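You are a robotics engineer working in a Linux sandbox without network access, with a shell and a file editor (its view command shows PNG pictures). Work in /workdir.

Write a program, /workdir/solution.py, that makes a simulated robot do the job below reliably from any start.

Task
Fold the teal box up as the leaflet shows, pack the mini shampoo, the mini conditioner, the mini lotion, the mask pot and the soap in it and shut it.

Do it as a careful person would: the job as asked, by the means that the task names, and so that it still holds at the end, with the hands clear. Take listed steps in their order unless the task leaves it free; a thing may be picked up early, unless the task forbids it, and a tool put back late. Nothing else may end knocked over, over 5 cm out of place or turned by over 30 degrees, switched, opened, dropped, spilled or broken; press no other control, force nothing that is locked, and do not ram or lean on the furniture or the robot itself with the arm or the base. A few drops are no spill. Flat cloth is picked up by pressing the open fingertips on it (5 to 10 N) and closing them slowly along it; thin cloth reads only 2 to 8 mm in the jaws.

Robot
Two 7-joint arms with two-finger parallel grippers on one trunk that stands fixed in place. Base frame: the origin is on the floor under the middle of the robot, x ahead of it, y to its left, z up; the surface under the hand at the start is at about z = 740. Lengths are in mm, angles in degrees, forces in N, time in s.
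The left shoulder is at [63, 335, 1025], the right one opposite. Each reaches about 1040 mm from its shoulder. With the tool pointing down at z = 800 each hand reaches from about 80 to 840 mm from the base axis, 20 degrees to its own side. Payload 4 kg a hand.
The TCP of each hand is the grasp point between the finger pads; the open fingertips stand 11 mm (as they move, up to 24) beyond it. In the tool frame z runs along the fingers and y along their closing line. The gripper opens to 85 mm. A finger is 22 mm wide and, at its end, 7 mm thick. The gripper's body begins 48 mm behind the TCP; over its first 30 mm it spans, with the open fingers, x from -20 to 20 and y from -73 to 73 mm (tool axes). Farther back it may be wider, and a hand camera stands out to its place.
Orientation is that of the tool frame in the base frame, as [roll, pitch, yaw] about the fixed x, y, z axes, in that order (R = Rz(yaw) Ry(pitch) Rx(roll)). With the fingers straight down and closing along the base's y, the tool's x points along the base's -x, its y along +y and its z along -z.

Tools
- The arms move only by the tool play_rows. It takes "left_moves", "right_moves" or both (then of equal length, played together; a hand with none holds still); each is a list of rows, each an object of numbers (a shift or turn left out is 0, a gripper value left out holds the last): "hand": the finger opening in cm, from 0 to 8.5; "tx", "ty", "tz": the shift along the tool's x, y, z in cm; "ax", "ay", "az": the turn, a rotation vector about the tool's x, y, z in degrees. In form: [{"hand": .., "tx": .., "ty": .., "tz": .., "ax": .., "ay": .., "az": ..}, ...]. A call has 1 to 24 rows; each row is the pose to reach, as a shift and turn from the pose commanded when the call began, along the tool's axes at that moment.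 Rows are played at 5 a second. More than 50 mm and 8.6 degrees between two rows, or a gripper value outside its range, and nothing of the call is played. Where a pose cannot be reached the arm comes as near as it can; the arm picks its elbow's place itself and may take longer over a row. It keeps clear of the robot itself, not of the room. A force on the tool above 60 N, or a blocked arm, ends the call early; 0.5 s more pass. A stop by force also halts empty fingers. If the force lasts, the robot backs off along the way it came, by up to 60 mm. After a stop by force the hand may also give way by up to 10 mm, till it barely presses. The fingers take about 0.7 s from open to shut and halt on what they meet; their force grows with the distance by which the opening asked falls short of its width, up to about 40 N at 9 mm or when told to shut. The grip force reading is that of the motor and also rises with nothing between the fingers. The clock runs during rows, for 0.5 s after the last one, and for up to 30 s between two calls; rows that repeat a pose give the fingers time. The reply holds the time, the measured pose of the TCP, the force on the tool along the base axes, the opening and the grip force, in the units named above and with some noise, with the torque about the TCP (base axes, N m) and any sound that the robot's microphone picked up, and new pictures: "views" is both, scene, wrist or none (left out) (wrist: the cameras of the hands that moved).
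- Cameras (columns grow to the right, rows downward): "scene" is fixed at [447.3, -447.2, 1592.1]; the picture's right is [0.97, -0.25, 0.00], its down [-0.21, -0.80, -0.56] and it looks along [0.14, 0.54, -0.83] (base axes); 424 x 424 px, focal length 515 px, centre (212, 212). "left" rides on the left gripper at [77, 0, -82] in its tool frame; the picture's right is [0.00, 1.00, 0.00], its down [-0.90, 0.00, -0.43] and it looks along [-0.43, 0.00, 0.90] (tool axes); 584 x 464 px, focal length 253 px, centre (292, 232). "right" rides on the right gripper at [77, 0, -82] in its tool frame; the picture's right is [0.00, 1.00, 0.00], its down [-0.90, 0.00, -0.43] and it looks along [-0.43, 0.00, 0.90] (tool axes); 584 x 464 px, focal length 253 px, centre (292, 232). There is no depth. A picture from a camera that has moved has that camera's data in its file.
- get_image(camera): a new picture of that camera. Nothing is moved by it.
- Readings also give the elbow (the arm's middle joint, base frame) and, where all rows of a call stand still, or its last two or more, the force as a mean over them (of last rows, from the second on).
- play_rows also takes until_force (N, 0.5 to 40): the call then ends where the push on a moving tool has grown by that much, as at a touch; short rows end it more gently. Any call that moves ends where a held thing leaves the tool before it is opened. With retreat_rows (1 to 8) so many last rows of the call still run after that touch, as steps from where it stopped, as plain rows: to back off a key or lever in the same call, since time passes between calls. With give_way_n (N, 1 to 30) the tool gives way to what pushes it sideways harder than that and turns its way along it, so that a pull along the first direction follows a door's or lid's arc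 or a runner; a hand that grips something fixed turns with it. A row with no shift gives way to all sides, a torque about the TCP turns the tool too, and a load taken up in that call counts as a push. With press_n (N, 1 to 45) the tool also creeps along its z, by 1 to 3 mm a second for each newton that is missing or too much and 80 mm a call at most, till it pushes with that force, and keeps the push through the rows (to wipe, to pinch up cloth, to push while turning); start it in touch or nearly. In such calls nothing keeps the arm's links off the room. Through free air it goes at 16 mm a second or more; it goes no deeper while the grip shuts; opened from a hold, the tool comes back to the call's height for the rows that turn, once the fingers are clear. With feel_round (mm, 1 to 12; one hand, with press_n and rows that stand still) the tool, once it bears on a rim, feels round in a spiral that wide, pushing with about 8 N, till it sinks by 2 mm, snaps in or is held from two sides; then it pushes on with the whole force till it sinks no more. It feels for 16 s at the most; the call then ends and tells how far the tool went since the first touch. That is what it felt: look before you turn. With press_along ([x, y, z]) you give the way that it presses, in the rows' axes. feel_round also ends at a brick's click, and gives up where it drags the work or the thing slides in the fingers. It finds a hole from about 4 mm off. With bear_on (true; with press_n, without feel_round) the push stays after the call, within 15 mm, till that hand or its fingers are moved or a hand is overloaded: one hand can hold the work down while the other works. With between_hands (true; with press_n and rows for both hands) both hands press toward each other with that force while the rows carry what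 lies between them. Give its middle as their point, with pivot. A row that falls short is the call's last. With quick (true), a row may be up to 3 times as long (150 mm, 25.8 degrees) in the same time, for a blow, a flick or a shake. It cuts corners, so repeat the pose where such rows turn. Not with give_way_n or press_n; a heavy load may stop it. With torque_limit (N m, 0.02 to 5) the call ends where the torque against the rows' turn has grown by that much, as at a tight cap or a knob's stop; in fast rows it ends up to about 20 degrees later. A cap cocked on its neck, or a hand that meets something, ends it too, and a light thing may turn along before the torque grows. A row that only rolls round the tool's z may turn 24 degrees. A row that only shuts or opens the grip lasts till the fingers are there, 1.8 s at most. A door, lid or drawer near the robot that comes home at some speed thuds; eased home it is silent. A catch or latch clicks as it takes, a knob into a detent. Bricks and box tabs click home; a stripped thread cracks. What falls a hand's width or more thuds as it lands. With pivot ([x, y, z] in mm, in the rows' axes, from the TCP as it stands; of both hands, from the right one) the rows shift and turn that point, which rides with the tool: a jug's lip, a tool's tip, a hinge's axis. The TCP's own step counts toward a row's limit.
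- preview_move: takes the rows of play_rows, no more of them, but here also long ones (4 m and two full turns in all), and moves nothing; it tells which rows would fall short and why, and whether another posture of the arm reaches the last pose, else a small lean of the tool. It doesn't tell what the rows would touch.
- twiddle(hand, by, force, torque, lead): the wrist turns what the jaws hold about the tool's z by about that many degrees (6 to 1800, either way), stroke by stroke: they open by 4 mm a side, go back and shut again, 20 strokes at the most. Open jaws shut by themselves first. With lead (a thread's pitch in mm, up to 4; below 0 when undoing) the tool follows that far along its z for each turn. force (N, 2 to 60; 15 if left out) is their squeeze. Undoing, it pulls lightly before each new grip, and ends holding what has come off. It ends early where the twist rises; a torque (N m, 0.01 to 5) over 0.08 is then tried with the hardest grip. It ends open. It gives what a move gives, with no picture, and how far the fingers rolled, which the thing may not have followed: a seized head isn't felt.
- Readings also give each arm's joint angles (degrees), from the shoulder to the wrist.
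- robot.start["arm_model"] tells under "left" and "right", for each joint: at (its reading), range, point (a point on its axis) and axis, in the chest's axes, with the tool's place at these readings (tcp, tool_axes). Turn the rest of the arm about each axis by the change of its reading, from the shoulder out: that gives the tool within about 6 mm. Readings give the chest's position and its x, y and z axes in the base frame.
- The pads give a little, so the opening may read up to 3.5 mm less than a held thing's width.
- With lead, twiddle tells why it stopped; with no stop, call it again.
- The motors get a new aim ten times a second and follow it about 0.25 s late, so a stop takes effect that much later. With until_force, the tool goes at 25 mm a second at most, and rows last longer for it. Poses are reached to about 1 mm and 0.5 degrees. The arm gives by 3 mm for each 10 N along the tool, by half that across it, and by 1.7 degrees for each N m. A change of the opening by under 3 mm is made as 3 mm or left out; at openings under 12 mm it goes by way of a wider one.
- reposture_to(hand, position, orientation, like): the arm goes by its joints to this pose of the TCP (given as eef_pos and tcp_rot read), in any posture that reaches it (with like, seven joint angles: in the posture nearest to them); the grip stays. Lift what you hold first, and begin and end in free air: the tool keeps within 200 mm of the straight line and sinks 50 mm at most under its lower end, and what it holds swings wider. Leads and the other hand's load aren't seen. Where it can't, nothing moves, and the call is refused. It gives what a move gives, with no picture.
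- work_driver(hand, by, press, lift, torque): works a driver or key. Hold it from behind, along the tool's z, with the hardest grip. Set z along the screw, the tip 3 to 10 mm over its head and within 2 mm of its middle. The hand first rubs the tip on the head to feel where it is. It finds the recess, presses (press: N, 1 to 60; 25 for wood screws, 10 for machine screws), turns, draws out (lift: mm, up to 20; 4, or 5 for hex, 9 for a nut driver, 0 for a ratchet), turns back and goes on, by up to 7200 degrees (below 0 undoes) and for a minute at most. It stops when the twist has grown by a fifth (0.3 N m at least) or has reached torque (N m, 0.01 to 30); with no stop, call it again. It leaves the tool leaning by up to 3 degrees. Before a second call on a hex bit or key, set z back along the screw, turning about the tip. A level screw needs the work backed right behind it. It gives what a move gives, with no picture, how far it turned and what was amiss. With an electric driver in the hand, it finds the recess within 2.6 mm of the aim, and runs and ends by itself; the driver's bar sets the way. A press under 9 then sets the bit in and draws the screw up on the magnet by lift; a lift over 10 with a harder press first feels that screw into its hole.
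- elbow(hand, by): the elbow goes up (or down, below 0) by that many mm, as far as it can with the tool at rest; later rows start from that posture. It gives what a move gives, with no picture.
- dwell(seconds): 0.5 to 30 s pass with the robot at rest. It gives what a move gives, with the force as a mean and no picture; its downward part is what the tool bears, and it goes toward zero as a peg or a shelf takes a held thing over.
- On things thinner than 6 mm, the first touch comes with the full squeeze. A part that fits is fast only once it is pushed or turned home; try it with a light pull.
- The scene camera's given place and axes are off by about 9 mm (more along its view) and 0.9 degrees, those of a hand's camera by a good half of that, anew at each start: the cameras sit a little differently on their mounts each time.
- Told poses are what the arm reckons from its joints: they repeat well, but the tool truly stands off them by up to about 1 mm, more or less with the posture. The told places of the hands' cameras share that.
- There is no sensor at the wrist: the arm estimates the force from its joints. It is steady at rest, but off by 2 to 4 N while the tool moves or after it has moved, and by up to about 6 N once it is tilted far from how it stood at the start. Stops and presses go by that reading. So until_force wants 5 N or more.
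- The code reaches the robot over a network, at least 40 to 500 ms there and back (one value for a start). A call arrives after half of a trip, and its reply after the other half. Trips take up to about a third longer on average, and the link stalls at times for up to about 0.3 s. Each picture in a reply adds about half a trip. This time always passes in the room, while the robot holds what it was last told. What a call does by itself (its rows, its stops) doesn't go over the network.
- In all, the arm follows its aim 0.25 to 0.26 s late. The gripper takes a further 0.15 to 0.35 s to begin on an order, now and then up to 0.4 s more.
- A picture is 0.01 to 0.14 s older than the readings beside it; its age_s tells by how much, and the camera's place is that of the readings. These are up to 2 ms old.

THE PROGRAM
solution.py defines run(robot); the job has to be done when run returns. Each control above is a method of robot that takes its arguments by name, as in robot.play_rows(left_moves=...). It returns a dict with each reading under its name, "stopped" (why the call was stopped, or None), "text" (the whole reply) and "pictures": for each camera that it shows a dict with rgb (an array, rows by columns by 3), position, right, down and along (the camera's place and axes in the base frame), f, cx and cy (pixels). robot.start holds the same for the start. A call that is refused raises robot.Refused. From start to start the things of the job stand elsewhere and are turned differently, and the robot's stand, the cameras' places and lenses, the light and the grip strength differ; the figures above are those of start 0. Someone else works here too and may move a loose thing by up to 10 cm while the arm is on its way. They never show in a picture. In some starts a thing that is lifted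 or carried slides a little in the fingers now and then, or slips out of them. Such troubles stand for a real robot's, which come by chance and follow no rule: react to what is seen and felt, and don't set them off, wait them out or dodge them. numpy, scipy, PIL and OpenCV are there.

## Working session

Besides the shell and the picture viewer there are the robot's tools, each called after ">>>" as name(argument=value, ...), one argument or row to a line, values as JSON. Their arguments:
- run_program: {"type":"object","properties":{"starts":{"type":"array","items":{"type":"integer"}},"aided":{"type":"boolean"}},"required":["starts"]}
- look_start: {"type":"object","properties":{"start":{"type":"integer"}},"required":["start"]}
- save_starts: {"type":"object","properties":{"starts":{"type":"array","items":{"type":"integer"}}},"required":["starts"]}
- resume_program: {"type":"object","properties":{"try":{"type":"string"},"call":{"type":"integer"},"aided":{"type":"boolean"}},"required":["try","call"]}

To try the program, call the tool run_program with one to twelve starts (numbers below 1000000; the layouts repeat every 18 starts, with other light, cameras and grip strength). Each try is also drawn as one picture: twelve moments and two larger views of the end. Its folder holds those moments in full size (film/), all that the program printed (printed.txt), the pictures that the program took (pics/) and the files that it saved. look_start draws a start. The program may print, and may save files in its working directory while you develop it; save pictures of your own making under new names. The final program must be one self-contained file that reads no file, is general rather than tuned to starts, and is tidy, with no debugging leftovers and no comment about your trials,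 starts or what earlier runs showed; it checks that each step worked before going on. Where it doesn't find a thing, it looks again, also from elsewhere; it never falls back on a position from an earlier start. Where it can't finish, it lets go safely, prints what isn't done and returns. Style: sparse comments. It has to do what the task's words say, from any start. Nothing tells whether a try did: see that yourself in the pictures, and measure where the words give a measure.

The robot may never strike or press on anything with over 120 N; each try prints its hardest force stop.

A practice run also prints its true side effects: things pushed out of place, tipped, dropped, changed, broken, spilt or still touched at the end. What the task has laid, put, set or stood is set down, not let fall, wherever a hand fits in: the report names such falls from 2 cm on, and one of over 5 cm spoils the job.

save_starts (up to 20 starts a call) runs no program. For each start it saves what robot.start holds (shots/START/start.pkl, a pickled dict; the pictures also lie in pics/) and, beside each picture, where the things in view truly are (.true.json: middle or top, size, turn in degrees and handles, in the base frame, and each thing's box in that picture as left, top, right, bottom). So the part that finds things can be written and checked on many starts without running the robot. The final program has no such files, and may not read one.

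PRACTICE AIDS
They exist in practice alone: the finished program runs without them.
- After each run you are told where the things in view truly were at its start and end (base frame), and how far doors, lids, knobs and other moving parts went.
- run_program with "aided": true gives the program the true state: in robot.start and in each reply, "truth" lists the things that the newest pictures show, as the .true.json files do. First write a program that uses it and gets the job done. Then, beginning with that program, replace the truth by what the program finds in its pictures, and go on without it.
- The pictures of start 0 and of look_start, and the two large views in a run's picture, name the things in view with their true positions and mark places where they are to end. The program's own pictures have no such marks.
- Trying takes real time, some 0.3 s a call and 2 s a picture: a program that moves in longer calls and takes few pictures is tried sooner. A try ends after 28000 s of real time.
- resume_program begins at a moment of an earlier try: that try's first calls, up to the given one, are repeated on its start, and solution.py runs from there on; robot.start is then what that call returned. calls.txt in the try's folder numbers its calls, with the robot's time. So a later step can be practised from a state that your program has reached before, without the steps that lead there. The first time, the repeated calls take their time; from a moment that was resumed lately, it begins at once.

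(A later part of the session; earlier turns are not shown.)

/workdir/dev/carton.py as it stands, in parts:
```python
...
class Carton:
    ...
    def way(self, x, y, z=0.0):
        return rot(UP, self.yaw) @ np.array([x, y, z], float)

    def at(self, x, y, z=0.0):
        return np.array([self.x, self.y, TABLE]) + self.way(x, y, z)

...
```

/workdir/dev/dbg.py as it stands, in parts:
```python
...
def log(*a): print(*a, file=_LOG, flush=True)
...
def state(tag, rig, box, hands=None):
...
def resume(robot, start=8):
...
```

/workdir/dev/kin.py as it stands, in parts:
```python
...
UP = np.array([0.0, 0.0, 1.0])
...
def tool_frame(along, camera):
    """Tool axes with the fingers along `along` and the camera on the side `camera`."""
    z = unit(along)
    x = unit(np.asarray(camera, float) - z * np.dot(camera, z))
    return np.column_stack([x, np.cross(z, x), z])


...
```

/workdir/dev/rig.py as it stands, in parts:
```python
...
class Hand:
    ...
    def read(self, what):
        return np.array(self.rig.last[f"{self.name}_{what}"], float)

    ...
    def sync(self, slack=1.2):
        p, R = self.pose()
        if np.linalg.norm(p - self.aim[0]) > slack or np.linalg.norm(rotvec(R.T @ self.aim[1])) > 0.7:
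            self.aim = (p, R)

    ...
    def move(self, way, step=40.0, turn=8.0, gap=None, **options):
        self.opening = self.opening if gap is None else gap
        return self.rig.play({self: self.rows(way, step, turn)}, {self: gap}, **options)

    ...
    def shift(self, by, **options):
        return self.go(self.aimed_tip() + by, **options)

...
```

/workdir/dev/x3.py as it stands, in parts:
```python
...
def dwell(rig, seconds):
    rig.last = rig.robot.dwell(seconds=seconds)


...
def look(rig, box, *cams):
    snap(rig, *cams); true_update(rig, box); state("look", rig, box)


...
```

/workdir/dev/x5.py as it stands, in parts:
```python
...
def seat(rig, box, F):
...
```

```bash
cd /workdir/runs; cut -c1-260 037_start44/log.txt | grep -v "^right_\|^chest\|^left_\|^\['\|outer tip" | head -22;  cut -c1-260 037_start26/log.txt | grep -v "^right_\|^chest\|^left_\|^\['\|outer tip" | sed -n '1,18p;68,120p'
```

```text
params 160 140 1798180964.9319434
left [-22.   22.6 -39.6 103.3  16.3  60.2  66.4]
right [-22.3  22.3 -39.6 103.5  16.2  59.8  66.7]
hold             t=24 box=[466.0, 73.0, 741.0],177.0,0  |l [-60.9  -0.7   6.9] F[-2.2 -2.6 34.7] |r [ -2.2 353.2 199.8] F[-0.8  1.5  1. ]
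pressed          t=32 box=[466.0, 73.0, 741.0],177.0,0  |l [-61.   -0.6   6.9] F[-2.6 -2.6 34.1] |r [172.    0.5   0.1] F[15.1  2.6  3.6]
prised           t=36 box=[467.0, 73.0, 741.0],177.0,0 rs=52 |l [-61.4  -0.6   6.9] F[-3.2 -2.5 33.9] |r [152.2   0.5  39.9] F[8.7 3.3 6.8]
free             t=38 box=[467.0, 73.0, 741.0],177.0,0 rs=22 |l [-60.5  -0.6   6.9] F[-3.1 -2.4 34.1] |r [182.2   1.1  38. ] F[-0.6  0.5  0.9]
look             t=38 box=[467.0, 73.0, 741.0],177.0,0 rs=22 |l [-60.5  -0.6   6.9] F[-3.1 -2.4 34.1] |r [182.2   1.1  38. ] F[-0.6  0.5  0.9]
folded 156       t=44 box=[467.0, 73.0, 741.0],177.0,0 rbe=-17 rfe=-17 rs=143 |l [-60.5  -0.6   6.9] F[-3.3 -2.5 33.9] |r [94.1 -0.8 22.2] F[13.   3.5 12.9]
dwelt            t=48 box=[467.0, 73.0, 741.0],177.0,0 rbe=-28 rfe=-28 rs=147 |l [-60.6  -0.6   6.9] F[-3.6 -2.4 33.8] |r [92.7 -0.9 20.3] F[10.7  2.4 10. ]
free             t=52 box=[467.0, 73.0, 741.0],177.0,0 rbe=-12 rfe=-12 rs=85 |l [-60.7  -0.6   6.9] F[-3.3 -2.4 34.1] |r [152.6  -0.   32.6] F[-0.9  1.2  2.5]
hold             t=66 box=[463.0, 75.0, 741.0],177.0,0 rbe=-12 rfe=-12 rs=84 |l [  -3.  -197.7  150. ] F[-1.  -1.7  0.6] |r [56.5  2.1  7.3] F[ 5.3  2.2 33.9]
pressed          t=76 box=[463.0, 75.0, 741.0],177.0,0 ls=2 rbe=-12 rfe=-12 rs=84 |l [-170.4   -1.2    2. ] F[-13.7   1.3  -0.1] |r [56.6  1.9  7.3] F[ 5.4  1.9 33.9]
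prised           t=80 box=[463.0, 76.0, 741.0],177.0,0 rbe=-12 rfe=-12 rs=84 |l [-78.5  -0.2  36.7] F[-0.5 -2.1 -1.2] |r [56.6  1.8  7.3] F[ 5.4  1.8 33.6]
free             t=82 box=[463.0, 76.0, 741.0],177.0,0 rbe=-12 rfe=-12 rs=84 |l [-113.     0.2   36.7] F[ 0.3 -0.1  0.5] |r [56.6  2.8  7.3] F[ 5.4  1.9 34. ]
look             t=82 box=[463.0, 76.0, 741.0],177.0,0 rbe=-12 rfe=-12 rs=84 |l [-113.     0.2   36.7] F[ 0.3 -0.1  0.5] |r [56.6  2.8  7.3] F[ 5.4  1.9 34. ]
folded 156       t=90 box=[463.0, 76.0, 741.0],177.0,0 rbe=-12 rfe=-12 rs=84 |l [-85.   -0.1  18.8] F[ 0.6 -0.2 -0.6] |r [56.5  2.8  7.3] F[ 5.1  1.8 33.7]
dwelt            t=94 box=[463.0, 76.0, 741.0],177.0,0 rbe=-12 rfe=-12 rs=84 |l [-85.   -0.1  18.6] F[ 0.6 -0.2 -0.6] |r [56.4  2.8  7.3] F[ 5.   1.8 33.5]
free             t=98 box=[463.0, 76.0, 741.0],177.0,0 rbe=-12 rfe=-12 rs=84 |l [-151.4   -1.    33.8] F[ 0.4 -0.3 -0.4] |r [56.4  2.7  7.3] F[ 5.1  1.8 33.6]
look             t=106 box=[462.0, 72.0, 741.0],178.0,0 rbe=-12 |l [-132.4 -101.7  149.2] F[ 0.7 -0.5 -0.2] |r [  3.3 195.6 150.4] F[0.2 0.4 1.2]
hold             t=116 box=[462.0, 72.0, 741.0],178.0,0 rfe=-12 rs=84 |l [ -0.4 -40.2   3.3] F[-0.1 -0.8 25. ] |r [  3.3 195.8 150.3] F[-0.2 -0.   3. ]
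ear 30           t=123 box=[462.0, 72.0, 741.0],178.0,0 rbe=26 rfe=-12 rs=90 |l [ -0.5 -40.2   3.3] F[-0.1 -0.8 25.4] |r [107.6 123.4  17.4] F[1.9 0.7 1.4]
params 153 120 1798180965.3387926
left [-22.   22.3 -39.3 103.5  16.   59.9  66.5]
right [-22.3  22.5 -39.7 103.3  16.2  60.2  66.7]
hold             t=24 box=[466.0, 73.0, 741.0],177.0,0  |l [-60.6  -0.8   7.2] F[-0.2  2.1 33.6] |r [ -1.7 353.6 199.4] F[-0.4 -0.3 -2.3]
pressed          t=32 box=[466.0, 73.0, 741.0],177.0,0  |l [-60.7  -0.8   7.2] F[-0.5  2.2 33.2] |r [172.6   0.3   0.9] F[14.2  2.7  2.4]
prised           t=36 box=[466.0, 73.0, 741.0],177.0,0 rs=52 |l [-61.   -0.8   7.2] F[-0.7  2.2 33.2] |r [152.9   0.4  40.7] F[9.3 0.8 2.1]
free             t=38 box=[466.0, 73.0, 741.0],177.0,0 rs=23 |l [-60.9  -0.9   7.2] F[-0.6  2.3 33.4] |r [181.7   1.1  38.2] F[-1.1 -0.6 -2.2]
look             t=38 box=[466.0, 73.0, 741.0],177.0,0 rs=23 |l [-60.9  -0.9   7.2] F[-0.6  2.3 33.4] |r [181.7   1.1  38.2] F[-1.1 -0.6 -2.2]
folded 156       t=44 box=[466.0, 73.0, 741.0],177.0,0 rbe=-17 rfe=-17 rs=144 |l [-61.   -0.8   7.1] F[-0.2  0.5 35.5] |r [94.4 -1.2 22.4] F[13.7  3.6  8.4]
dwelt            t=49 box=[466.0, 73.0, 741.0],177.0,0 rbe=-28 rfe=-28 rs=147 |l [-61.1  -0.9   7.1] F[-0.6  1.  34.9] |r [92.9 -1.3 20.9] F[11.7  2.3  5.7]
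free             t=53 box=[466.0, 73.0, 741.0],177.0,0 rbe=-12 rfe=-12 rs=85 |l [-61.2  -0.9   7.1] F[-0.1  0.9 35.4] |r [152.    0.2  33.1] F[-0.3  0.2 -1.5]
hold             t=71 box=[462.0, 75.0, 741.0],177.0,0 rbe=-12 rfe=-12 rs=85 |l [  -3.9 -197.8  151.2] F[1.6 2.4 1.3] |r [56.1  1.6  8. ] F[ 4.1  0.7 33.2]
pressed          t=78 box=[462.0, 76.0, 741.0],177.0,0 ls=4 rbe=-12 rfe=-12 rs=85 |l [-171.6   -0.4    4. ] F[-12.8   3.    1.1] |r [56.4  1.5  8. ] F[ 4.9  1.1 35.2]
prised           t=82 box=[462.0, 76.0, 741.0],177.0,0 ls=61 rbe=-12 rfe=-12 rs=85 |l [-146.4   -0.6   44.5] F[-7.1 -0.4  5.6] |r [56.8  1.7  7.9] F[ 5.   1.3 35.3]
free             t=83 box=[462.0, 76.0, 741.0],177.0,0 ls=27 rbe=-12 rfe=-12 rs=85 |l [-174.9    0.9   37.7] F[ 1.   0.5 -0.5] |r [56.6  2.6  7.9] F[ 4.9  0.8 34.6]
look             t=83 box=[462.0, 76.0, 741.0],177.0,0 ls=27 rbe=-12 rfe=-12 rs=85 |l [-174.9    0.9   37.7] F[ 1.   0.5 -0.5] |r [56.6  2.6  7.9] F[ 4.9  0.8 34.6]
folded 156       t=90 box=[462.0, 76.0, 741.0],177.0,0 lbe=-12 lfe=-12 ls=141 rbe=-12 rfe=-12 rs=85 |l [-94.7  -0.6  23.6] F[-8.3  0.6  6.9] |r [56.6  2.6  7.9] F[ 5.1  1.  35.2]
dwelt            t=94 box=[461.0, 76.0, 741.0],177.0,0 lbe=-18 lfe=-18 ls=143 rbe=-12 rfe=-12 rs=85 |l [-93.9  -0.6  23. ] F[-8.2  1.3  6.2] |r [56.7  2.6  7.9] F[ 5.2  0.9 35.1]
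lift             t=266 box=[460.0, 73.0, 741.0],178.0,0 fw=38 iw=4 lbe=91 lfe=87 rbe=90 rfe=88 rs=82 wt=40 |l [  -2.2 -127.4   24.2] F[-0.9 -8.4  2.7]
lift             t=268 box=[460.0, 73.0, 741.0],178.0,0 fw=42 iw=4 lbe=91 lfe=87 rbe=90 rfe=88 rs=82 wt=39 |l [  -2.4 -124.7   27.4] F[-1.9 -5.6  1.6]
lift             t=269 box=[460.0, 73.0, 741.0],178.0,0 fw=52 iw=4 lbe=91 lfe=87 rbe=90 rfe=88 rs=82 wt=38 |l [  -2.  -118.3   32.9] F[-0.  -4.3  0.7]
lift             t=270 box=[460.0, 73.0, 741.0],178.0,0 fw=61 iw=4 lbe=91 lfe=87 rbe=90 rfe=88 rs=82 wt=38 |l [  -2.1 -111.3   37.7] F[-2.6 -3.  -1.9]
lift             t=272 box=[460.0, 73.0, 741.0],178.0,0 fw=71 iw=4 lbe=91 lfe=87 rbe=90 rfe=88 rs=82 wt=38 |l [  -1.7 -103.9   41.2] F[ 0.4 -1.8 -1.7]
free             t=273 box=[460.0, 73.0, 741.0],178.0,0 fw=33 iw=4 lbe=91 ls=79 rbe=90 rfe=88 rs=82 wt=38 |l [  -0.8 -141.    41.3] F[1.4 3.  1.5] |r [-0.5 -1.   8.7] F[ 3.9  6.2 40.2]
look             t=273 box=[460.0, 73.0, 741.0],178.0,0 fw=33 iw=4 lbe=91 lfe=87 ls=79 rbe=90 rfe=88 rs=82 wt=38 |l [  -0.8 -141.    41.3] F[1.4 3.  1.5] |r [-0.5 -1.   8.7] F[ 3.9  6.2 40.2]
hold             t=282 box=[458.0, 72.0, 741.0],178.0,0 fw=32 iw=4 lbe=91 lfe=87 ls=79 rbe=90 rfe=88 rs=82 wt=38 |l [  -2.9 -142.4   41. ] F[0.5 3.4 1.2] |r [-2.7 23.6  8.8] F[ 1.8  1.5 32.8]
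(45, 38, 4, 39, 48, 48) t=289 box=[458.0, 72.0, 741.0],178.0,0 fw=43 iw=4 lbe=91 lfe=87 ls=79 rbe=90 rfe=88 rs=82 wt=41 |l [   0.  -138.    59.9] F[ 0.9  2.5 -0.3] |r [-2.7 23.6  8.8] F[ 1.9  1.6 34.2]
   gap 48.4 0.2
(60, 42, 4, 39, 48, 48) t=290 box=[458.0, 72.0, 741.0],178.0,0 fw=57 iw=5 lbe=91 lfe=87 ls=79 rbe=90 rfe=88 rs=82 wt=46 |l [   0.1 -112.2   67.6] F[0.1 0.7 0.1] |r [-2.7 23.5  8.8] F[ 2.1  1.5 34.5]
   gap 48.4 0.1
(68, 48, 5, 39, 48, 48) t=292 box=[458.0, 72.0, 741.0],178.0,0 fw=64 iw=6 lbe=91 lfe=87 ls=79 rbe=90 rfe=88 rs=82 wt=53 |l [  0.2 -94.3  67.2] F[1.3 1.1 0.9] |r [-2.7 23.5  8.8] F[ 2.   1.8 34.7]
   gap 48.4 0.1
(72, 56, 7, 39, 48, 48) t=293 box=[458.0, 72.0, 741.0],178.0,0 fw=72 iw=7 lbe=91 lfe=87 ls=79 rbe=90 rfe=88 rs=82 wt=55 |l [ -0.3 -78.8  66.2] F[1.3 1.8 0.8] |r [-2.7 23.5  8.8] F[ 1.9  1.6 34.5]
   gap 48.4 0.1
(74, 66, 10, 39, 44, 48) t=294 box=[458.0, 72.0, 741.0],178.0,0 fw=75 iw=8 lbe=91 lfe=87 ls=79 rbe=90 rfe=88 rs=82 wt=63 |l [ -0.4 -71.   60.1] F[0.1 1.9 1.9] |r [-2.7 23.5  8.8] F[ 2.   1.2 33.8]
   gap 48.8 1.2
(75, 72, 12, 39, 37, 48) t=296 box=[458.0, 72.0, 741.0],178.0,0 fw=76 iw=11 lbe=91 lfe=90 ls=80 rbe=90 rfe=88 rs=82 wt=69 |l [  0.1 -68.1  56. ] F[-0.6  2.3  3.2] |r [-2.7 23.5  8.8] F[ 2.4  2.2 35.1]
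   gap 48.8 0.8
(76, 78, 14, 39, 30, 48) t=297 box=[458.0, 72.0, 741.0],178.0,0 fw=79 iw=13 lbe=91 lfe=94 ls=82 rbe=90 rfe=91 rs=83 wt=73 |l [  0.  -66.   53.2] F[0.  2.2 6.3] |r [-2.7 23.5  8.8] F[ 1.9  1.1 34.3]
   gap 49.1 2.0
(78, 81, 19, 39, 22, 48) t=298 box=[458.0, 72.0, 741.0],178.0,0 fw=82 iw=14 lbe=91 lfe=100 ls=85 rbe=90 rfe=97 rs=85 wt=78 |l [ -0.1 -63.   49.6] F[1.4 0.8 6.1] |r [-2.7 23.5  8.8] F[ 1.9  1.  33.7]
   gap 49.1 2.8
(80, 82, 24, 39, 16, 45) t=299 box=[458.0, 72.0, 741.0],178.0,0 fw=81 iw=14 lbe=91 lfe=98 ls=89 rbe=90 rfe=95 rs=89 wt=87 |l [ -0.2 -62.4  46.2] F[1.1 0.5 4.5] |r [-2.7 23.5  8.8] F[ 1.9  1.2 33.9]
   gap 44.5 3.7
(83, 81, 33, 39, 8, 45) t=300 box=[458.0, 72.0, 741.0],178.0,0 fw=84 iw=15 lbe=91 lfe=99 ls=92 rbe=90 rfe=96 rs=91 wt=92 |l [ -0.1 -61.   43.8] F[ 2.9 -0.2  6.9] |r [-2.7 23.5  8.8] F[ 1.8  1.3 33.8]
   gap 43.6 1.5
(85, 80, 42, 39, 0, 41) t=302 box=[458.0, 72.0, 741.0],178.0,0 fw=84 iw=30 lbe=91 lfe=98 ls=92 rbe=90 rfe=91 rs=90 wt=84 |l [ -0.3 -61.4  42.5] F[ 5.4 -3.9 12.4] |r [-2.7 23.5  8.8] F[ 2.   1.4 34. ]
   gap 42.5 8.2
(87, 80, 52, 39, 0, 35) t=303 box=[458.0, 72.0, 741.0],178.0,0 fw=86 iw=53 lbe=91 lfe=97 ls=92 rbe=90 rfe=89 rs=87 wt=71 |l [ -0.7 -62.3  37.8] F[ 1.5 -7.  16.5] |r [-2.8 23.5  8.8] F[ 1.7  1.8 34.4]
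   gap 38.0 14.0
(88, 82, 62, 40, 0, 28) t=305 box=[458.0, 72.0, 741.0],178.0,0 fw=90 iw=48 lbe=91 lfe=90 ls=90 rbe=90 rfe=90 rs=90 wt=94 |l [ -0.3 -62.8  25. ] F[-0.6 -2.6  4.2] |r [-2.8 23.5  8.8] F[ 1.9  1.3 33.8]
   gap 30.8 8.0
(89, 84, 72, 41, 0, 20) t=306 box=[458.0, 72.0, 741.0],178.0,0 fw=90 iw=58 lbe=91 lfe=91 ls=90 rbe=90 rfe=90 rs=90 wt=98 |l [ -0.8 -66.7  21.4] F[ 0.2 -7.  12.7] |r [-2.8 23.5  8.8] F[ 1.6  1.6 34.4]
   gap 22.9 8.0
pinch            t=308 box=[458.0, 72.0, 741.0],178.0,0 fw=89 iw=63 lbe=91 lfe=90 ls=90 rbe=90 rfe=90 rs=90 wt=97 |l [ -0.9 -68.2  21.1] F[ 2.8  5.5 19.4] |r [-2.8 23.5  8.8] F[ 1.6  1.3 33.9]
time: 307.6
left joints allow a turn about the tool's z of: [260.0, -210.0]
dwelt            t=310 box=[458.0, 72.0, 741.0],178.0,0 fw=89 iw=64 lbe=91 lfe=90 ls=90 rbe=90 rfe=90 rs=90 wt=96 |l [ -1.  -68.3  21. ] F[ 3.   5.1 22.3] |r [-2.8 23.5  8.8] F[ 1.4  1.1 33.8]
look             t=310 box=[458.0, 72.0, 741.0],178.0,0 fw=89 iw=64 lbe=91 ls=90 rbe=90 rs=90 wt=96 |l [ -1.  -68.3  21. ] F[ 3.   5.1 22.3] |r [-2.8 23.5  8.8] F[ 1.4  1.1 33.8]
open             t=314 box=[458.0, 72.0, 741.0],178.0,0 fw=88 iw=57 lbe=91 ls=90 rbe=90 rs=90 wt=94 |l [  0.5 -73.   14.1] F[0.9 4.2 0.6] |r [-2.9 23.4  8.8] F[ 1.7  1.2 34.2]
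up               t=316 box=[458.0, 72.0, 741.0],178.0,0 fw=50 iw=36 lbe=91 ls=83 rbe=90 rs=85 wt=56 |l [  0.1 -73.4 113.6] F[-0.4  0.8  0.6] |r [-2.9 23.4  8.8] F[ 1.6  1.2 34.1]
look             t=316 box=[458.0, 72.0, 741.0],178.0,0 fw=50 iw=36 lbe=91 ls=83 rbe=90 rfe=88 rs=85 wt=56 |l [  0.1 -73.4 113.6] F[-0.4  0.8  0.6] |r [-2.9 23.4  8.8] F[ 1.6  1.2 34.1]
touch            t=322 box=[458.0, 72.0, 741.0],178.0,0 fw=39 iw=36 lbe=91 lfe=87 ls=83 rbe=90 rfe=88 wt=78 |l [  0.8 -74.2  57.1] F[ 2.2 -3.2  4.3]
seat             t=325 box=[458.0, 72.0, 741.0],178.0,0 fw=30 iw=37 lbe=91 lfe=95 ls=89 rbe=90 rfe=94 wt=89 |l [  0.6 -77.6  49.1] F[ 13.  -10.9  42.4]
STOP stopped in row 2 (left hand): the force on the tool passed its limit at 77 N (the readings are from after the stop); the commanded pose is now the measured one
STOP stopped in row 3 (left hand): the arm was blocked; the commanded pose is now the measured one
STOP stopped in row 4 (left hand): the arm was blocked; the commanded pose is now the measured one
```

```bash
cd /workdir/runs; grep -A24 "^pinch" 037_start8/log.txt | cut -c1-250; echo; cut -c1-260 025_start8/log.txt | grep -v "^right_\|^chest\|^\['\|outer tip" | sed 's/\(lbe\|rbe\)=[0-9]* //g'; ls 037_start8/pics | grep png | tr '\n' ' '; cat 037_start8/calls.txt | sed -n '135,175p' | cut -c1-150
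```

```text
pinch            t=267 box=[459.0, 72.0, 741.0],178.0,0 fw=90 iw=60 lbe=91 lfe=90 ls=90 rbe=90 rfe=90 wt=98 |l [ -1.  -68.5  22.3] F[ 3.5  2.7 19.6] |r [-1.7 25.2  8.1] F[ 1.   3.  34.6]
time: 267.1
left_eef_pos: [462.1, 140.5, 785.8]
left_tcp_rot: [179.8, -0.6, -2.2]
left_force: [-3.6, -2.6, 19.6]
left_mean force: [-3.59, -2.66, 19.5]
left_ft_torque: [-0.24, 0.04, -0.05]
left_finger_gap: 21.1
left_grip_force: 19.0
left_joint angles: [24.0, 38.7, -1.4, 106.5, 1.5, 34.2, -24.2]
left_elbow: [303.0, 228.1, 1353.1]
right_eef_pos: [459.2, 34.7, 768.3]
right_tcp_rot: [-179.1, 30.8, -91.4]
right_force: [-1.1, -3.0, 34.6]
right_mean force: [-1.04, -3.1, 34.64]
right_still pressing with: 35
right_ft_torque: [0.1, 0.14, 0.1]
right_finger_gap: 0.0
right_grip_force: 10.3
right_joint angles: [20.3, 47.1, -11.0, 107.3, -62.3, 20.9, -60.3]
right_elbow: [349.8, -229.0, 1311.9]
left joints allow a turn about the tool's z of: [260.0, -210.0]
chest position: [-0.9, -0.1, 1024.6]
chest axes: [[1.0, 0.0, 0.001], [0.0, 1.0, 0.0002], [-0.001, -0.0002, 1.0]]
dwelt            t=270 box=[459.0, 72.0, 741.0],178.0,0 fw=89 iw=61 lbe=91 lfe=90 ls=90 rbe=90 rfe=90 wt=98 |l [ -1.  -69.1  22.4] F[ 3.5  1.7 19.9] |r [-1.8 25.2  8.1] F[ 0.8  3.1 34.5]

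resume           t=253 box=[461.0, 73.0, 741.0],178.0,0 fw=32 iw=4 lfe=80 ls=76 rfe=79 wt=36 |l [   0.1 -142.5   39.2] F[-0.3  1.7 -1. ] |r [-0.9 -1.5  8. ] F[ 1.1  7.6 40. ]
look             t=253 box=[461.0, 73.0, 741.0],178.0,0 fw=32 iw=4 lfe=80 ls=76 rfe=79 wt=36 |l [   0.1 -142.5   39.2] F[-0.3  1.7 -1. ] |r [-0.9 -1.5  8. ] F[ 1.1  7.6 40. ]
hold             t=260 box=[460.0, 73.0, 741.0],178.0,0 fw=32 iw=4 lfe=79 ls=76 rfe=79 wt=36 |l [  -0.8 -142.5   39.3] F[-0.9  1.4 -1.2] |r [-1.7 24.5  8. ] F[-0.1  2.7 32.6]
(45, 38, 4, 39, 48, 48) t=266 box=[460.0, 73.0, 741.0],178.0,0 fw=44 iw=4 lfe=79 ls=76 rfe=79 wt=40 |l [  -0.1 -137.2   61.6] F[ 0.  -0.9 -0.8] |r [-1.7 24.4  8.1] F[ 0.2  3.1 34.2]
   gap 48.0 0.0
(60, 42, 4, 39, 48, 48) t=268 box=[460.0, 73.0, 741.0],178.0,0 fw=57 iw=5 lfe=79 ls=76 rfe=79 wt=46 |l [   0.2 -112.1   68.7] F[ 2.2 -2.  -1.6] |r [-1.7 24.4  8.1] F[ 0.2  3.1 34.5]
   gap 48.0 0.1
(68, 48, 5, 39, 48, 48) t=269 box=[460.0, 73.0, 741.0],178.0,0 fw=64 iw=6 lfe=81 ls=76 rfe=80 wt=53 |l [  0.2 -94.1  67.3] F[ 2.5 -3.1 -1.2] |r [-1.7 24.4  8.1] F[ 0.1  2.9 34.1]
   gap 48.0 0.0
(72, 56, 7, 39, 48, 48) t=270 box=[460.0, 73.0, 741.0],178.0,0 fw=73 iw=6 lfe=84 ls=75 rfe=84 wt=55 |l [ -0.1 -77.7  66.7] F[ 0.7 -4.1 -1.8] |r [-1.7 24.4  8.1] F[ 0.2  3.  34. ]
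   gap 48.0 0.0
(74, 66, 10, 39, 44, 48) t=271 box=[460.0, 73.0, 741.0],178.0,0 fw=76 iw=9 lfe=87 ls=76 rfe=89 wt=60 |l [  0.1 -70.2  61.2] F[-0.5 -5.3  4.4] |r [-1.8 24.4  8.1] F[-0.1  2.3 34. ]
   gap 49.1 2.1
(75, 72, 12, 39, 37, 48) t=272 box=[460.0, 73.0, 741.0],178.0,0 fw=79 iw=11 lfe=94 ls=77 rfe=96 wt=65 |l [  0.3 -66.2  57.4] F[-1.4 -3.6  6.5] |r [-1.8 24.4  8.1] F[ 0.2  3.1 34.3]
   gap 49.1 2.4
(76, 78, 14, 39, 30, 48) t=273 box=[460.0, 73.0, 741.0],178.0,0 fw=80 iw=12 lfe=99 ls=79 rfe=102 wt=69 |l [  0.  -64.4  54.7] F[-0.  -1.7  7.3] |r [-1.8 24.4  8.1] F[ 0.   2.8 33.7]
   gap 49.6 2.5
(78, 81, 19, 39, 22, 48) t=274 box=[460.0, 73.0, 741.0],178.0,0 fw=84 iw=14 lfe=105 ls=82 rfe=108 wt=72 |l [ -0.2 -61.8  52.3] F[1.  0.4 8.2] |r [-1.8 24.4  8.1] F[ 0.1  2.8 34.2]
   gap 50.0 4.1
(80, 82, 24, 39, 16, 45) t=275 box=[460.0, 73.0, 741.0],178.0,0 fw=86 iw=15 lfe=109 ls=85 rfe=113 wt=76 |l [ -0.3 -58.6  50.1] F[1.  0.6 8.6] |r [-1.7 24.4  8.1] F[ 0.1  2.9 33.9]
   gap 47.2 3.9
(83, 81, 33, 39, 8, 45) t=276 box=[460.0, 73.0, 741.0],178.0,0 fw=87 iw=15 lfe=107 ls=91 rfe=112 wt=86 |l [ -0.8 -58.2  44.9] F[0.5 2.3 7.6] |r [-1.8 24.4  8.1] F[-0.1  2.7 34. ]
   gap 46.3 3.4
(85, 80, 42, 39, 0, 41) t=278 box=[460.0, 73.0, 741.0],178.0,0 fw=87 iw=18 lfe=107 ls=91 rfe=112 wt=85 |l [ -0.7 -58.2  46.6] F[ 4.4 -2.  16.4] |r [-1.7 24.4  8.1] F[-0.2  2.5 33.9]
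   gap 45.2 11.9
(87, 80, 52, 39, 0, 35) t=279 box=[460.0, 73.0, 741.0],178.0,0 fw=87 iw=19 lfe=107 ls=91 rfe=111 wt=84 |l [ -0.7 -58.1  45.9] F[ 7.7 -3.8 28.6] |r [-1.8 24.4  8.1] F[-0.4  2.7 33.5]
   gap 44.8 19.9
(88, 82, 62, 40, 0, 28) t=280 box=[460.0, 73.0, 741.0],178.0,0 fw=87 iw=22 lfe=107 ls=91 rfe=111 wt=83 |l [ -0.6 -58.   44.5] F[10.8 -5.9 41.9] |r [-1.9 24.4  8.1] F[-0.8  2.3 33.1]
   gap 44.8 19.4
(89, 84, 72, 41, 0, 20) t=282 box=[460.0, 73.0, 741.0],178.0,0 fw=91 iw=69 lfe=96 ls=86 rfe=109 wt=48 |l [ -0.8 -57.3  37.1] F[ 9.5 -1.8 37.9] |r [-1.9 24.4  8.1] F[-0.9  2.  32.9]
   gap 40.7 18.0
pinch            t=283 box=[460.0, 73.0, 741.0],178.0,0 fw=91 iw=91 lfe=95 ls=86 rfe=103 wt=37 |l [ -0.9 -60.1  32.1] F[ 9.5 10.8 38.6] |r [-1.9 24.3  8.1] F[-1.2  1.5 34.7]
time: 283.4
left_eef_pos: [462.8, 134.0, 795.6]
left_tcp_rot: [177.6, -0.5, -2.6]
left_force: [-9.9, -10.5, 38.6]
left_mean force: [-9.85, -10.82, 39.79]
left_ft_torque: [-0.8, 0.24, -0.2]
left_finger_gap: 36.0
left_grip_force: 15.0
left_joint angles: [21.9, 37.7, -3.5, 106.3, 0.0, 34.7, -22.0]
left_elbow: [301.1, 239.1, 1358.0]
left joints allow a turn about the tool's z of: [260.0, -210.0]
dwelt            t=286 box=[460.0, 73.0, 741.0],178.0,0 fw=90 iw=109 lfe=90 ls=88 rfe=90 wt=69 |l [  0.5 -73.5  10.9] F[ 2.8 -2.1 -0.5] |r [-2.  24.3  8.1] F[-0.6  2.2 35.5]
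look             t=286 box=[460.0, 73.0, 741.0],178.0,0 fw=90 iw=110 lfe=90 ls=88 rfe=90 rs=88 wt=70 |l [  0.5 -73.5  10.9] F[ 2.8 -2.1 -0.5] |r [-2.  24.3  8.1] F[-0.6  2.2 35.5]
open             t=289 box=[460.0, 73.0, 741.0],178.0,0 fw=90 iw=108 lfe=90 ls=88 rfe=90 rs=88 wt=71 |l [  0.  -73.   14.4] F[ 1.3 -0.9 -1.4] |r [-2.  24.2  8.1] F[-0.6  2.1 35.6]
up               t=290 box=[460.0, 73.0, 741.0],178.0,0 fw=90 iw=108 lfe=90 ls=88 rfe=90 rs=88 wt=71 |l [  0.4 -73.2 114.2] F[ 0.9 -1.3 -1.6] |r [-2.  24.2  8.1] F[-0.8  1.8 35.2]
look             t=290 box=[460.0, 73.0, 741.0],178.0,0 fw=90 iw=108 lfe=90 ls=88 rfe=90 rs=88 wt=71 |l [  0.4 -73.2 114.2] F[ 0.9 -1.3 -1.6] |r [-2.  24.2  8.1] F[-0.8  1.8 35.2]
000_left.png 000_right.png 000_scene.png 018_right.png 045_left.png 059_left.png 060_right.png 089_right.png 090_left.png 123_left.png 124_right.png 143_left.png 166_left.png 167_right.png 168_scene.png 195_left.png 196_right.png 197_scene.png 200_left.png 201_right.png 202_scene.png 135 234.4 s play_rows
136 235.9 s play_rows
137 236.0 s get_image
138 236.1 s get_image
139 236.3 s get_image
140 237.6 s play_rows
141 239.2 s play_rows
142 240.0 s play_rows
143 240.8 s play_rows
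144 242.2 s play_rows
145 243.7 s play_rows
146 244.7 s play_rows
147 248.5 s play_rows
148 250.3 s play_rows
149 251.7 s play_rows
150 252.9 s play_rows
151 254.2 s play_rows
152 255.2 s play_rows
153 256.2 s play_rows
154 257.2 s play_rows
155 258.2 s play_rows
156 259.7 s play_rows
157 260.9 s play_rows
158 262.1 s play_rows
159 263.4 s play_rows
160 264.8 s play_rows
161 265.7 s play_rows
162 267.1 s play_rows
163 269.7 s dwell
164 269.8 s get_image
165 270.0 s get_image
166 270.1 s get_image
167 272.6 s play_rows
168 274.0 s play_rows
169 274.1 s get_image
170 274.2 s get_image
171 274.4 s get_image
172 276.1 s play_rows
173 276.9 s play_rows
174 277.7 s play_rows
175 279.1 s play_rows
```

```bash
cd /workdir/runs; for r in 019 020 021 022 023 024; do echo == $r; cut -c1-200 ${r}_start8/log.txt | grep -v "^right_\|^chest\|^left\|^\['\|outer tip\|^   gap\|^time\|^$" | sed 's/\(lbe\|rbe\|rfe\|rs\)=[0-9]* //g; s/t=[0-9]* box=[^ ]* [^ ]* [^ ]* //; s/|r .*//' | head -24; done
```

```text
== 019
resume           fw=32 iw=4 lfe=80 ls=76 wt=36 |l [   0.1 -142.5   39.2] F[-0.3  1.7 -1. ] 
look             fw=32 iw=4 lfe=80 ls=76 wt=36 |l [   0.1 -142.5   39.2] F[-0.3  1.7 -1. ] 
hold             fw=32 iw=4 lfe=79 ls=76 wt=36 |l [  -1.1 -142.6   39.1] F[-0.2  1.7 -1.1] 
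[60. 38.  4.]    fw=56 iw=5 lfe=79 ls=76 wt=46 |l [   0.1 -104.4   88.4] F[-0.7 -4.  -2.1] 
[76. 47.  6.]    fw=70 iw=7 lfe=83 ls=75 wt=56 |l [  0.5 -71.6  87. ] F[-0.8 -1.6  0.3] 
[82. 62. 10.]    fw=78 iw=11 lfe=93 ls=77 wt=66 |l [  0.2 -52.8  76.4] F[ 3.9 -1.3  3.5] 
[83. 72. 25.]    fw=83 iw=15 lfe=104 ls=84 wt=75 |l [ -0.1 -43.   62.5] F[3.  4.5 8.5] 
[83. 75. 35.]    fw=80 iw=16 lfe=95 ls=90 wt=90 |l [ -0.3 -45.8  52.6] F[1.2 2.3 4.4] 
[84. 78. 48.]    fw=81 iw=19 lfe=96 ls=91 wt=90 |l [ -0.5 -44.9  49.3] F[ 2.1  1.6 11.1] 
[86. 82. 62.]    fw=81 iw=25 lfe=96 ls=91 wt=87 |l [ -0.2 -44.8  47.1] F[ 6.2 -4.2 30.6] 
[89. 86. 75.]    fw=82 iw=30 lfe=96 ls=92 wt=84 |l [ -0.4 -44.6  46.2] F[10.9 -4.3 54.2] 
look             fw=82 iw=32 lfe=96 ls=92 wt=82 |l [ -0.4 -44.6  46.2] F[10.9 -4.3 54.2] 
back             fw=88 iw=59 lfe=90 ls=89 wt=87 |l [  0.  -37.3  20.4] F[1.2 1.5 3.5] 
back             fw=88 iw=54 lfe=89 ls=89 wt=85 |l [  0.6 -30.8  20. ] F[-0.7 -0.3  2.5] 
back             fw=87 iw=51 lfe=89 ls=89 wt=83 |l [  0.5 -25.   20.3] F[0.4 0.  3.1] 
up               fw=49 iw=32 lfe=80 ls=80 wt=50 |l [  0.1 -24.8 119.6] F[ 0.9  0.1 -1.3] 
look             fw=49 iw=32 lfe=80 ls=80 wt=50 |l [  0.1 -24.8 119.6] F[ 0.9  0.1 -1.3] 
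== 020
resume           fw=32 iw=4 lfe=80 ls=76 wt=36 |l [   0.1 -142.5   39.2] F[-0.3  1.7 -1. ] 
look             fw=32 iw=4 lfe=80 ls=76 wt=36 |l [   0.1 -142.5   39.2] F[-0.3  1.7 -1. ] 
hold             fw=31 iw=4 lfe=79 ls=76 wt=36 |l [  -2.1 -142.6   39.1] F[-0.4  1.4 -0.9] 
[60. 38.  4.]    fw=55 iw=5 lfe=79 ls=76 wt=46 |l [   0.6 -104.1   83.2] F[-1.4 -3.7  0.5] 
[72. 43.  5.]    fw=63 iw=7 lfe=81 ls=76 wt=55 |l [  0.5 -75.6  88.5] F[-0.9 -3.1  1.4] 
[80. 49.  6.]    fw=74 iw=7 lfe=84 ls=75 wt=57 |l [  0.5 -49.4  91.4] F[ 1.6 -4.  -1.5] 
[83. 60. 10.]    fw=79 iw=10 lfe=93 ls=77 wt=64 |l [  0.9 -36.7  81.6] F[ 2.5 -0.2  3.2] 
[84. 74. 14.]    fw=83 iw=14 lfe=103 ls=81 wt=71 |l [  0.8 -28.1  69.6] F[1.9 0.7 6.4] 
[85. 82. 18.]    fw=83 iw=15 lfe=102 ls=87 wt=82 |l [  0.7 -26.2  58.1] F[ 0.4 -1.3  6.7] 
[87. 78. 35.]    fw=84 iw=16 lfe=95 ls=91 wt=92 |l [  0.4 -25.9  48. ] F[ 0.3 -1.1  7.9] 
[88. 76. 50.]    fw=84 iw=31 lfe=94 wt=87 |l [  0.5 -27.   39.8] F[1.6 0.5 9.4] 
[89. 80. 68.]    fw=87 iw=60 lfe=90 wt=80 |l [  0.3 -34.3  25.1] F[-0.4  4.7  3.2] 
[90. 86. 80.]    fw=88 iw=71 lfe=90 wt=87 |l [  0.2 -43.9  15.8] F[-2.   5.6  1.1] 
[90. 90. 90.]    fw=89 iw=75 lfe=90 wt=88 |l [  0.1 -47.4  14.1] F[-1.  12.2  2.2] 
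more             fw=89 iw=75 lfe=90 wt=88 |l [  0.3 -48.8  14.3] F[-0.7 13.6  3.1] 
more             fw=89 iw=76 lfe=90 wt=88 |l [  0.3 -50.1  14.9] F[-0.7 15.7  3. ] 
more             fw=89 iw=77 lfe=90 wt=87 |l [  0.3 -51.7  15.6] F[ 0.2 17.   4. ] 
more             fw=89 iw=78 lfe=90 wt=86 |l [  0.1 -53.5  15.6] F[-0.4 19.1  4.2] 
look             fw=89 iw=79 ls=91 l=-0 wt=86 |l [  0.9 -48.4  15.6] F[-0.4 19.1  4.2] 
back             fw=89 iw=84 ls=91 l=-0 wt=82 |l [  1.  -49.9  15.7] F[-0.3  7.5  6.2] 
back             fw=89 iw=83 ls=91 l=-0 wt=82 |l [  1.4 -48.6  13. ] F[1.1 2.8 3.7] 
back             fw=88 iw=75 ls=91 l=-0 wt=82 |l [  1.8 -42.4  13. ] F[1.1 0.4 2.1] 
up               fw=51 iw=47 ls=80 wt=49 |l [  1.9 -43.6 112.8] F[ 0.6  0.1 -0.3] 
look             fw=51 iw=47 lfe=80 ls=80 wt=49 |l [  1.9 -43.6 112.8] F[ 0.6  0.1 -0.3] 
== 021
resume           fw=87 iw=60 lfe=90 ls=91 wt=81 |l [  1.2 -34.7  24.3] F[-0.8  4.6  2.3] 
look             fw=87 iw=60 lfe=90 ls=91 wt=81 |l [  1.2 -34.7  24.3] F[-0.8  4.6  2.3] 
(89, 72, 85, 58, -12) fw=88 iw=74 lfe=90 ls=91 wt=82 |l [  1.1 -43.2  19.1] F[ 2.8  6.2 -0.4] 
(90, 66, 100, 58, -12) fw=89 iw=80 lfe=90 ls=91 wt=84 |l [  1.  -48.2  17. ] F[ 1.9  5.1 -1.7] 
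(90, 64, 110, 58, -12) fw=89 iw=81 lfe=90 ls=91 wt=84 |l [  1.1 -49.5  17. ] F[ 2.  10.1 -0.6] 
(90, 64, 116, 58, -12) fw=89 iw=81 lfe=90 ls=91 wt=84 |l [  1.  -50.9  17.3] F[ 2.4 13.   0. ] 
more             fw=89 iw=81 lfe=90 ls=91 wt=84 |l [  0.6 -52.4  17.7] F[ 2.6 15.2  0.7] 
more             fw=89 iw=83 lfe=90 ls=91 wt=83 |l [  0.3 -54.   18.7] F[ 0.6 17.7  1. ] 
more             fw=89 iw=84 lfe=90 ls=91 wt=82 |l [  0.4 -55.9  19.1] F[ 0.4 19.2  1.1] 
more             bw=0 fw=89 iw=86 lfe=90 ls=91 wt=81 |l [  0.1 -57.3  19.4] F[ 2.  20.8  3.2] 
more             bw=0 fw=89 iw=87 lfe=90 ls=91 wt=80 |l [  0.2 -59.2  20. ] F[ 1.8 21.7  2. ] 
down             bw=0 fw=89 iw=89 lfe=90 ls=91 wt=79 |l [  0.1 -59.7  20. ] F[ 4.  21.   8.3] 
down             bw=0 fw=89 iw=89 lfe=90 ls=91 wt=79 |l [  0.1 -59.6  19.9] F[ 4.3 20.1 14.4] 
down             bw=0 fw=89 iw=89 lfe=90 ls=91 wt=79 |l [ -0.6 -59.2  17.5] F[ 4.2 19.7 16.7] 
look             bw=0 fw=89 iw=89 ls=91 l=-0 wt=79 |l [  0.  -51.2  17.5] F[ 3.9 19.7 16.7] 
back             bw=0 fw=89 iw=90 ls=91 l=-0 wt=79 |l [ -0.5 -50.7  14.4] F[ 2.1 11.9 10. ] 
back             bw=0 fw=89 iw=90 ls=91 l=-0 wt=78 |l [ -0.1 -49.6  10.6] F[0.4 4.3 3.9] 
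back             bw=0 fw=89 iw=87 ls=91 l=-0 wt=78 |l [  1.  -46.8   8.1] F[ 0.4  0.6 -0.8] 
back             bw=0 fw=88 iw=81 ls=91 l=-0 wt=79 |l [  1.  -41.3   7.3] F[ 0.5 -0.5 -1.5] 
up               bw=0 fw=51 iw=52 ls=80 l=-0 wt=47 |l [  1.  -41.  107.2] F[-0.6 -1.2 -1.2] 
look             bw=0 fw=51 iw=52 lfe=80 ls=80 l=-0 wt=47 |l [  1.  -42.  107.2] F[-0.6 -1.2 -1.2] 
== 022
resume           fw=89 iw=81 ls=91 wt=84 |l [  0.8 -49.4  17.4] F[ 2.8 12.6  0.8] 
look             fw=89 iw=81 ls=91 wt=84 |l [  0.8 -49.4  17.4] F[ 2.8 12.6  0.8] 
more             fw=89 iw=82 ls=91 wt=84 |l [  0.7 -50.1  18.5] F[ 1.8 14.  -2.6] 
more             fw=89 iw=84 ls=91 wt=82 |l [  0.5 -52.3  19.9] F[ 1.  14.7 -1.3] 
more             fw=89 iw=87 ls=91 wt=80 |l [ -0.1 -54.8  22.1] F[ 1.8 14.2 -0.5] 
more             fw=89 iw=88 ls=91 wt=80 |l [  0.2 -55.8  22.7] F[ 1.5 16.3 -2.4] 
more             fw=89 iw=90 ls=91 l=-0 wt=79 |l [  0.  -57.5  24.5] F[ 1.1 16.5 -2.4] 
more             bw=0 fw=89 iw=91 ls=91 l=-0 wt=78 |l [  0.4 -59.3  25.8] F[ 1.1 17.9 -2.9] 
more             fw=89 iw=93 ls=91 wt=77 |l [  0.4 -61.7  28.3] F[ 1.6 19.6 -0.9] 
more             fw=89 iw=94 ls=91 l=-0 wt=76 |l [  0.4 -62.2  28.9] F[ 0.7 21.4 -3.8] 
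more             fw=89 iw=96 ls=91 l=-0 wt=75 |l [  0.2 -64.   30.6] F[ 0.6 22.  -2.8] 
more             fw=89 iw=98 ls=91 l=-0 wt=74 |l [  0.2 -65.6  31.8] F[ 0.9 23.6 -4. ] 
look             fw=89 iw=99 ls=91 l=-0 wt=73 |l [  0.9 -56.6  31.8] F[ 0.5 23.7 -4. ] 
back             fw=89 iw=100 ls=91 l=-0 wt=73 |l [  0.9 -57.2  31.8] F[-0.2 12.5 -1.7] 
back             fw=89 iw=100 ls=91 wt=73 |l [  0.9 -56.8  31.6] F[-0.5  2.4  0.5] 
back             fw=87 iw=81 ls=90 wt=72 |l [  0.6 -49.   32.1] F[0.1 1.2 2.6] 
back             fw=86 iw=75 ls=90 wt=67 |l [  1.  -42.8  31.4] F[ 1.1 -0.   2.4] 
up               fw=51 iw=57 ls=80 wt=47 |l [  1.  -41.6 131.4] F[-0.6  0.5 -0.6] 
look             fw=51 iw=57 ls=80 wt=47 |l [  1.  -41.6 131.4] F[-0.6  0.5 -0.6] 
== 023
resume           fw=32 iw=4 lfe=80 ls=76 wt=36 |l [   0.1 -142.5   39.2] F[-0.3  1.7 -1. ] 
look             fw=32 iw=4 lfe=80 ls=76 wt=36 |l [   0.1 -142.5   39.2] F[-0.3  1.7 -1. ] 
hold             fw=31 iw=4 lfe=79 ls=76 wt=36 |l [  -1.1 -142.6   39.1] F[-0.3  1.5 -0.9] 
[60. 38.  4.]    fw=55 iw=5 lfe=79 ls=76 wt=46 |l [  -0.5 -137.5   83.2] F[ 1.9 -1.5 -2.5] 
[72. 45.  5.]    fw=66 iw=6 lfe=82 ls=76 wt=53 |l [  -0.1 -112.1   83.9] F[ 1.5 -0.2 -0.7] 
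[78. 54.  6.]    fw=74 iw=7 lfe=85 ls=75 wt=56 |l [ -0.2 -91.   84.2] F[-0.4 -1.7 -0.5] 
[83. 64. 10.]    fw=77 iw=10 lfe=90 ls=76 wt=64 |l [ -0.1 -77.2  74.3] F[ 0.6 -2.   3.9] 
[84. 80. 16.]    fw=71 iw=14 lfe=88 ls=80 wt=74 |l [ -0.5 -68.9  58.8] F[ 0.8 -1.7  7.1] 
[87. 78. 35.]    fw=59 iw=12 lfe=82 ls=80 wt=82 |l [ -1.  -71.4  48.6] F[ 3.  -4.  12.1] 
[88. 76. 50.]    fw=52 iw=10 lfe=81 ls=81 wt=89 |l [ -1.  -76.3  44.8] F[  3.4 -10.3  20.7] 
STOP stopped in row 3 (left hand): the held thing left the tool; the commanded pose is now the measured one
[89. 80. 64.]    fw=35 iw=3 lfe=80 ls=80 wt=59 |l [ -1.  -89.5  30.3] F[ 0.8 -3.5  3.3] 
[89. 84. 77.]    fw=35 iw=4 lfe=80 ls=80 wt=64 |l [ -0.8 -87.8  17.6] F[  1.2 -10.3   7.8] 
narrow           fw=44 iw=3 lfe=79 ls=80 wt=53 |l [ -1.3 -87.6  20.3] F[  3.8 -28.1  23.5] 
pinch            fw=53 iw=1 lfe=80 ls=80 wt=42 |l [ -1.6 -87.7  25.1] F[  6.2 -29.2  32.5] 
dwelt            fw=57 lfe=81 ls=79 wt=39 |l [ -1.6 -85.8  27. ] F[  6.6 -27.6  36. ] 
look             fw=57 lfe=81 ls=79 wt=38 |l [ -0.4 -89.7  27. ] F[  6.6 -27.6  36. ] 
open             fw=49 iw=2 lfe=80 ls=79 wt=58 |l [ -1.  -83.   22.6] F[  4.1 -21.3  22.8] 
up               fw=38 iw=3 lfe=80 ls=77 wt=47 |l [  0.2 -71.6 113.5] F[-0.8 -1.3 -1.1] 
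look             fw=38 iw=3 lfe=80 ls=77 wt=47 |l [  0.2 -72.6 113.5] F[-0.8 -1.3 -1.1] 
== 024
resume           fw=32 iw=4 lfe=80 ls=76 wt=36 |l [   0.1 -142.5   39.2] F[-0.3  1.7 -1. ] 
look             fw=32 iw=4 lfe=80 ls=76 wt=36 |l [   0.1 -142.5   39.2] F[-0.3  1.7 -1. ] 
hold             fw=31 iw=4 lfe=79 ls=76 wt=36 |l [  -1.  -142.5   39.2] F[-0.4  1.5 -1.1] 
(-150, 30, 50, 44) fw=42 iw=4 lfe=79 ls=76 wt=42 |l [  -0.1 -135.9   46.7] F[-0.5 -2.9  0.1] 
(-125, 34, 50, 44) fw=55 iw=6 lfe=79 ls=76 wt=54 |l [  -0.6 -111.2   51.4] F[ 1.2 -4.3  0.1] 
(-105, 38, 50, 44) fw=70 iw=6 lfe=83 ls=75 wt=55 |l [  0.4 -91.1  54.7] F[ 1.1 -1.7 -1. ] 
(-95, 40, 50, 44) fw=76 iw=6 lfe=85 ls=75 wt=54 |l [  0.4 -80.9  57.5] F[ 0.6 -3.  -0.6] 
(-86, 40, 45, 44) fw=84 iw=7 lfe=95 ls=76 wt=54 |l [ -0.7 -71.   56.7] F[ 0.5 -3.1  1.8] 
(-85, 40, 37, 44) fw=88 iw=8 lfe=103 ls=78 wt=58 |l [ -0.4 -66.9  54.6] F[-0.7 -2.8  4.7] 
(-84, 40, 30, 44) fw=90 iw=9 lfe=107 ls=80 wt=62 |l [ -0.5 -64.9  52.9] F[-1.  -1.8  4.7] 
(-83, 40, 22, 44) fw=93 iw=12 lfe=112 ls=82 wt=63 |l [ -0.6 -63.1  52.3] F[ 3.2 -3.4 10.2] 
(-82, 40, 15, 44) fw=92 iw=14 lfe=113 ls=83 wt=66 |l [ -0.8 -58.6  51.8] F[ 2.   0.2 12.6] 
(-80, 40, 0, 44) fw=91 iw=16 lfe=109 ls=89 wt=80 |l [ -0.8 -55.7  46.2] F[ 1.   1.4 11.2] 
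(-79, 29, 0, 38) fw=91 iw=17 lfe=107 ls=92 wt=85 |l [ -1.4 -55.9  41.1] F[ 4.3  0.2 22.6] 
(-78.5, 19, 0, 27) fw=84 iw=24 lfe=89 ls=90 wt=89 |l [ -1.6 -59.   25.8] F[ 0.4  6.4 10.9] 
STOP stopped in row 1 (left hand): the held thing left the tool; the commanded pose is now the measured one
(-78.5, 12, 0, 18) fw=81 iw=17 lfe=89 ls=89 wt=89 |l [ -1.  -64.1  17.8] F[0.8 1.8 3.6] 
STOP stopped in row 3 (left hand): the held thing left the tool; the commanded pose is now the measured one
pinch            fw=76 iw=17 lfe=89 ls=90 wt=89 |l [ -0.6 -73.2  13.7] F[ 1.1 -0.1  3.6] 
stopped in row 3 (left hand): the held thing left the tool; the commanded pose is now the measured one
dwelt            fw=76 iw=17 lfe=89 ls=90 wt=89 |l [ -0.8 -73.2  13.2] F[1.7 0.8 3.9] 
look             fw=76 iw=17 lfe=89 ls=90 wt=89 |l [ -0.8 -73.2  13.2] F[1.7 0.8 3.9] 
open             fw=76 iw=17 lfe=89 ls=90 wt=89 |l [ -0.8 -73.6  13.8] F[ 0.3 -0.1  4.3] 
up               fw=51 iw=9 lfe=80 ls=80 wt=52 |l [  0.5 -73.8 111.6] F[ 0.7 -0.6 -0.5] 
```

```bash
cd /workdir/dev; cat > r.py <<'E'


def run(robot):
    rig, box = resume(robot)
    F, K = rig.left, rig.right
    F.opening = 28.0; F.sync()
    R = tool_frame(-UP, box.way(-1, 0))
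    for y, z, gap in ((-63, 19, 31), (-64, 13, 30), (-64.5, 8, 29), (-68, 8, 22), (-73, 8, 12), (-73, 8, 0)):
        F.move([(box.at(0, y, z), R)] * 2, gap=gap, step=6); state(str((y, z, gap)), rig, box); log("   gap", F.read("finger_gap"), F.read("grip_force"), rig.last.get("heard"))
    dwell(rig, 2); state("dwelt", rig, box)
    F.move([(box.at(0, -73, 14), None)] * 4, gap=50); state("open", rig, box)
    F.shift(100 * UP); state("up", rig, box)
    seat(rig, box, F); log(rig.last.get("heard"))
    look(rig, box, "left", "right", "scene")
E
./mk.sh kin.py rig.py carton.py dbg.py x3.py x4.py x5.py x6.py r.py
```

```text
(no output)
```

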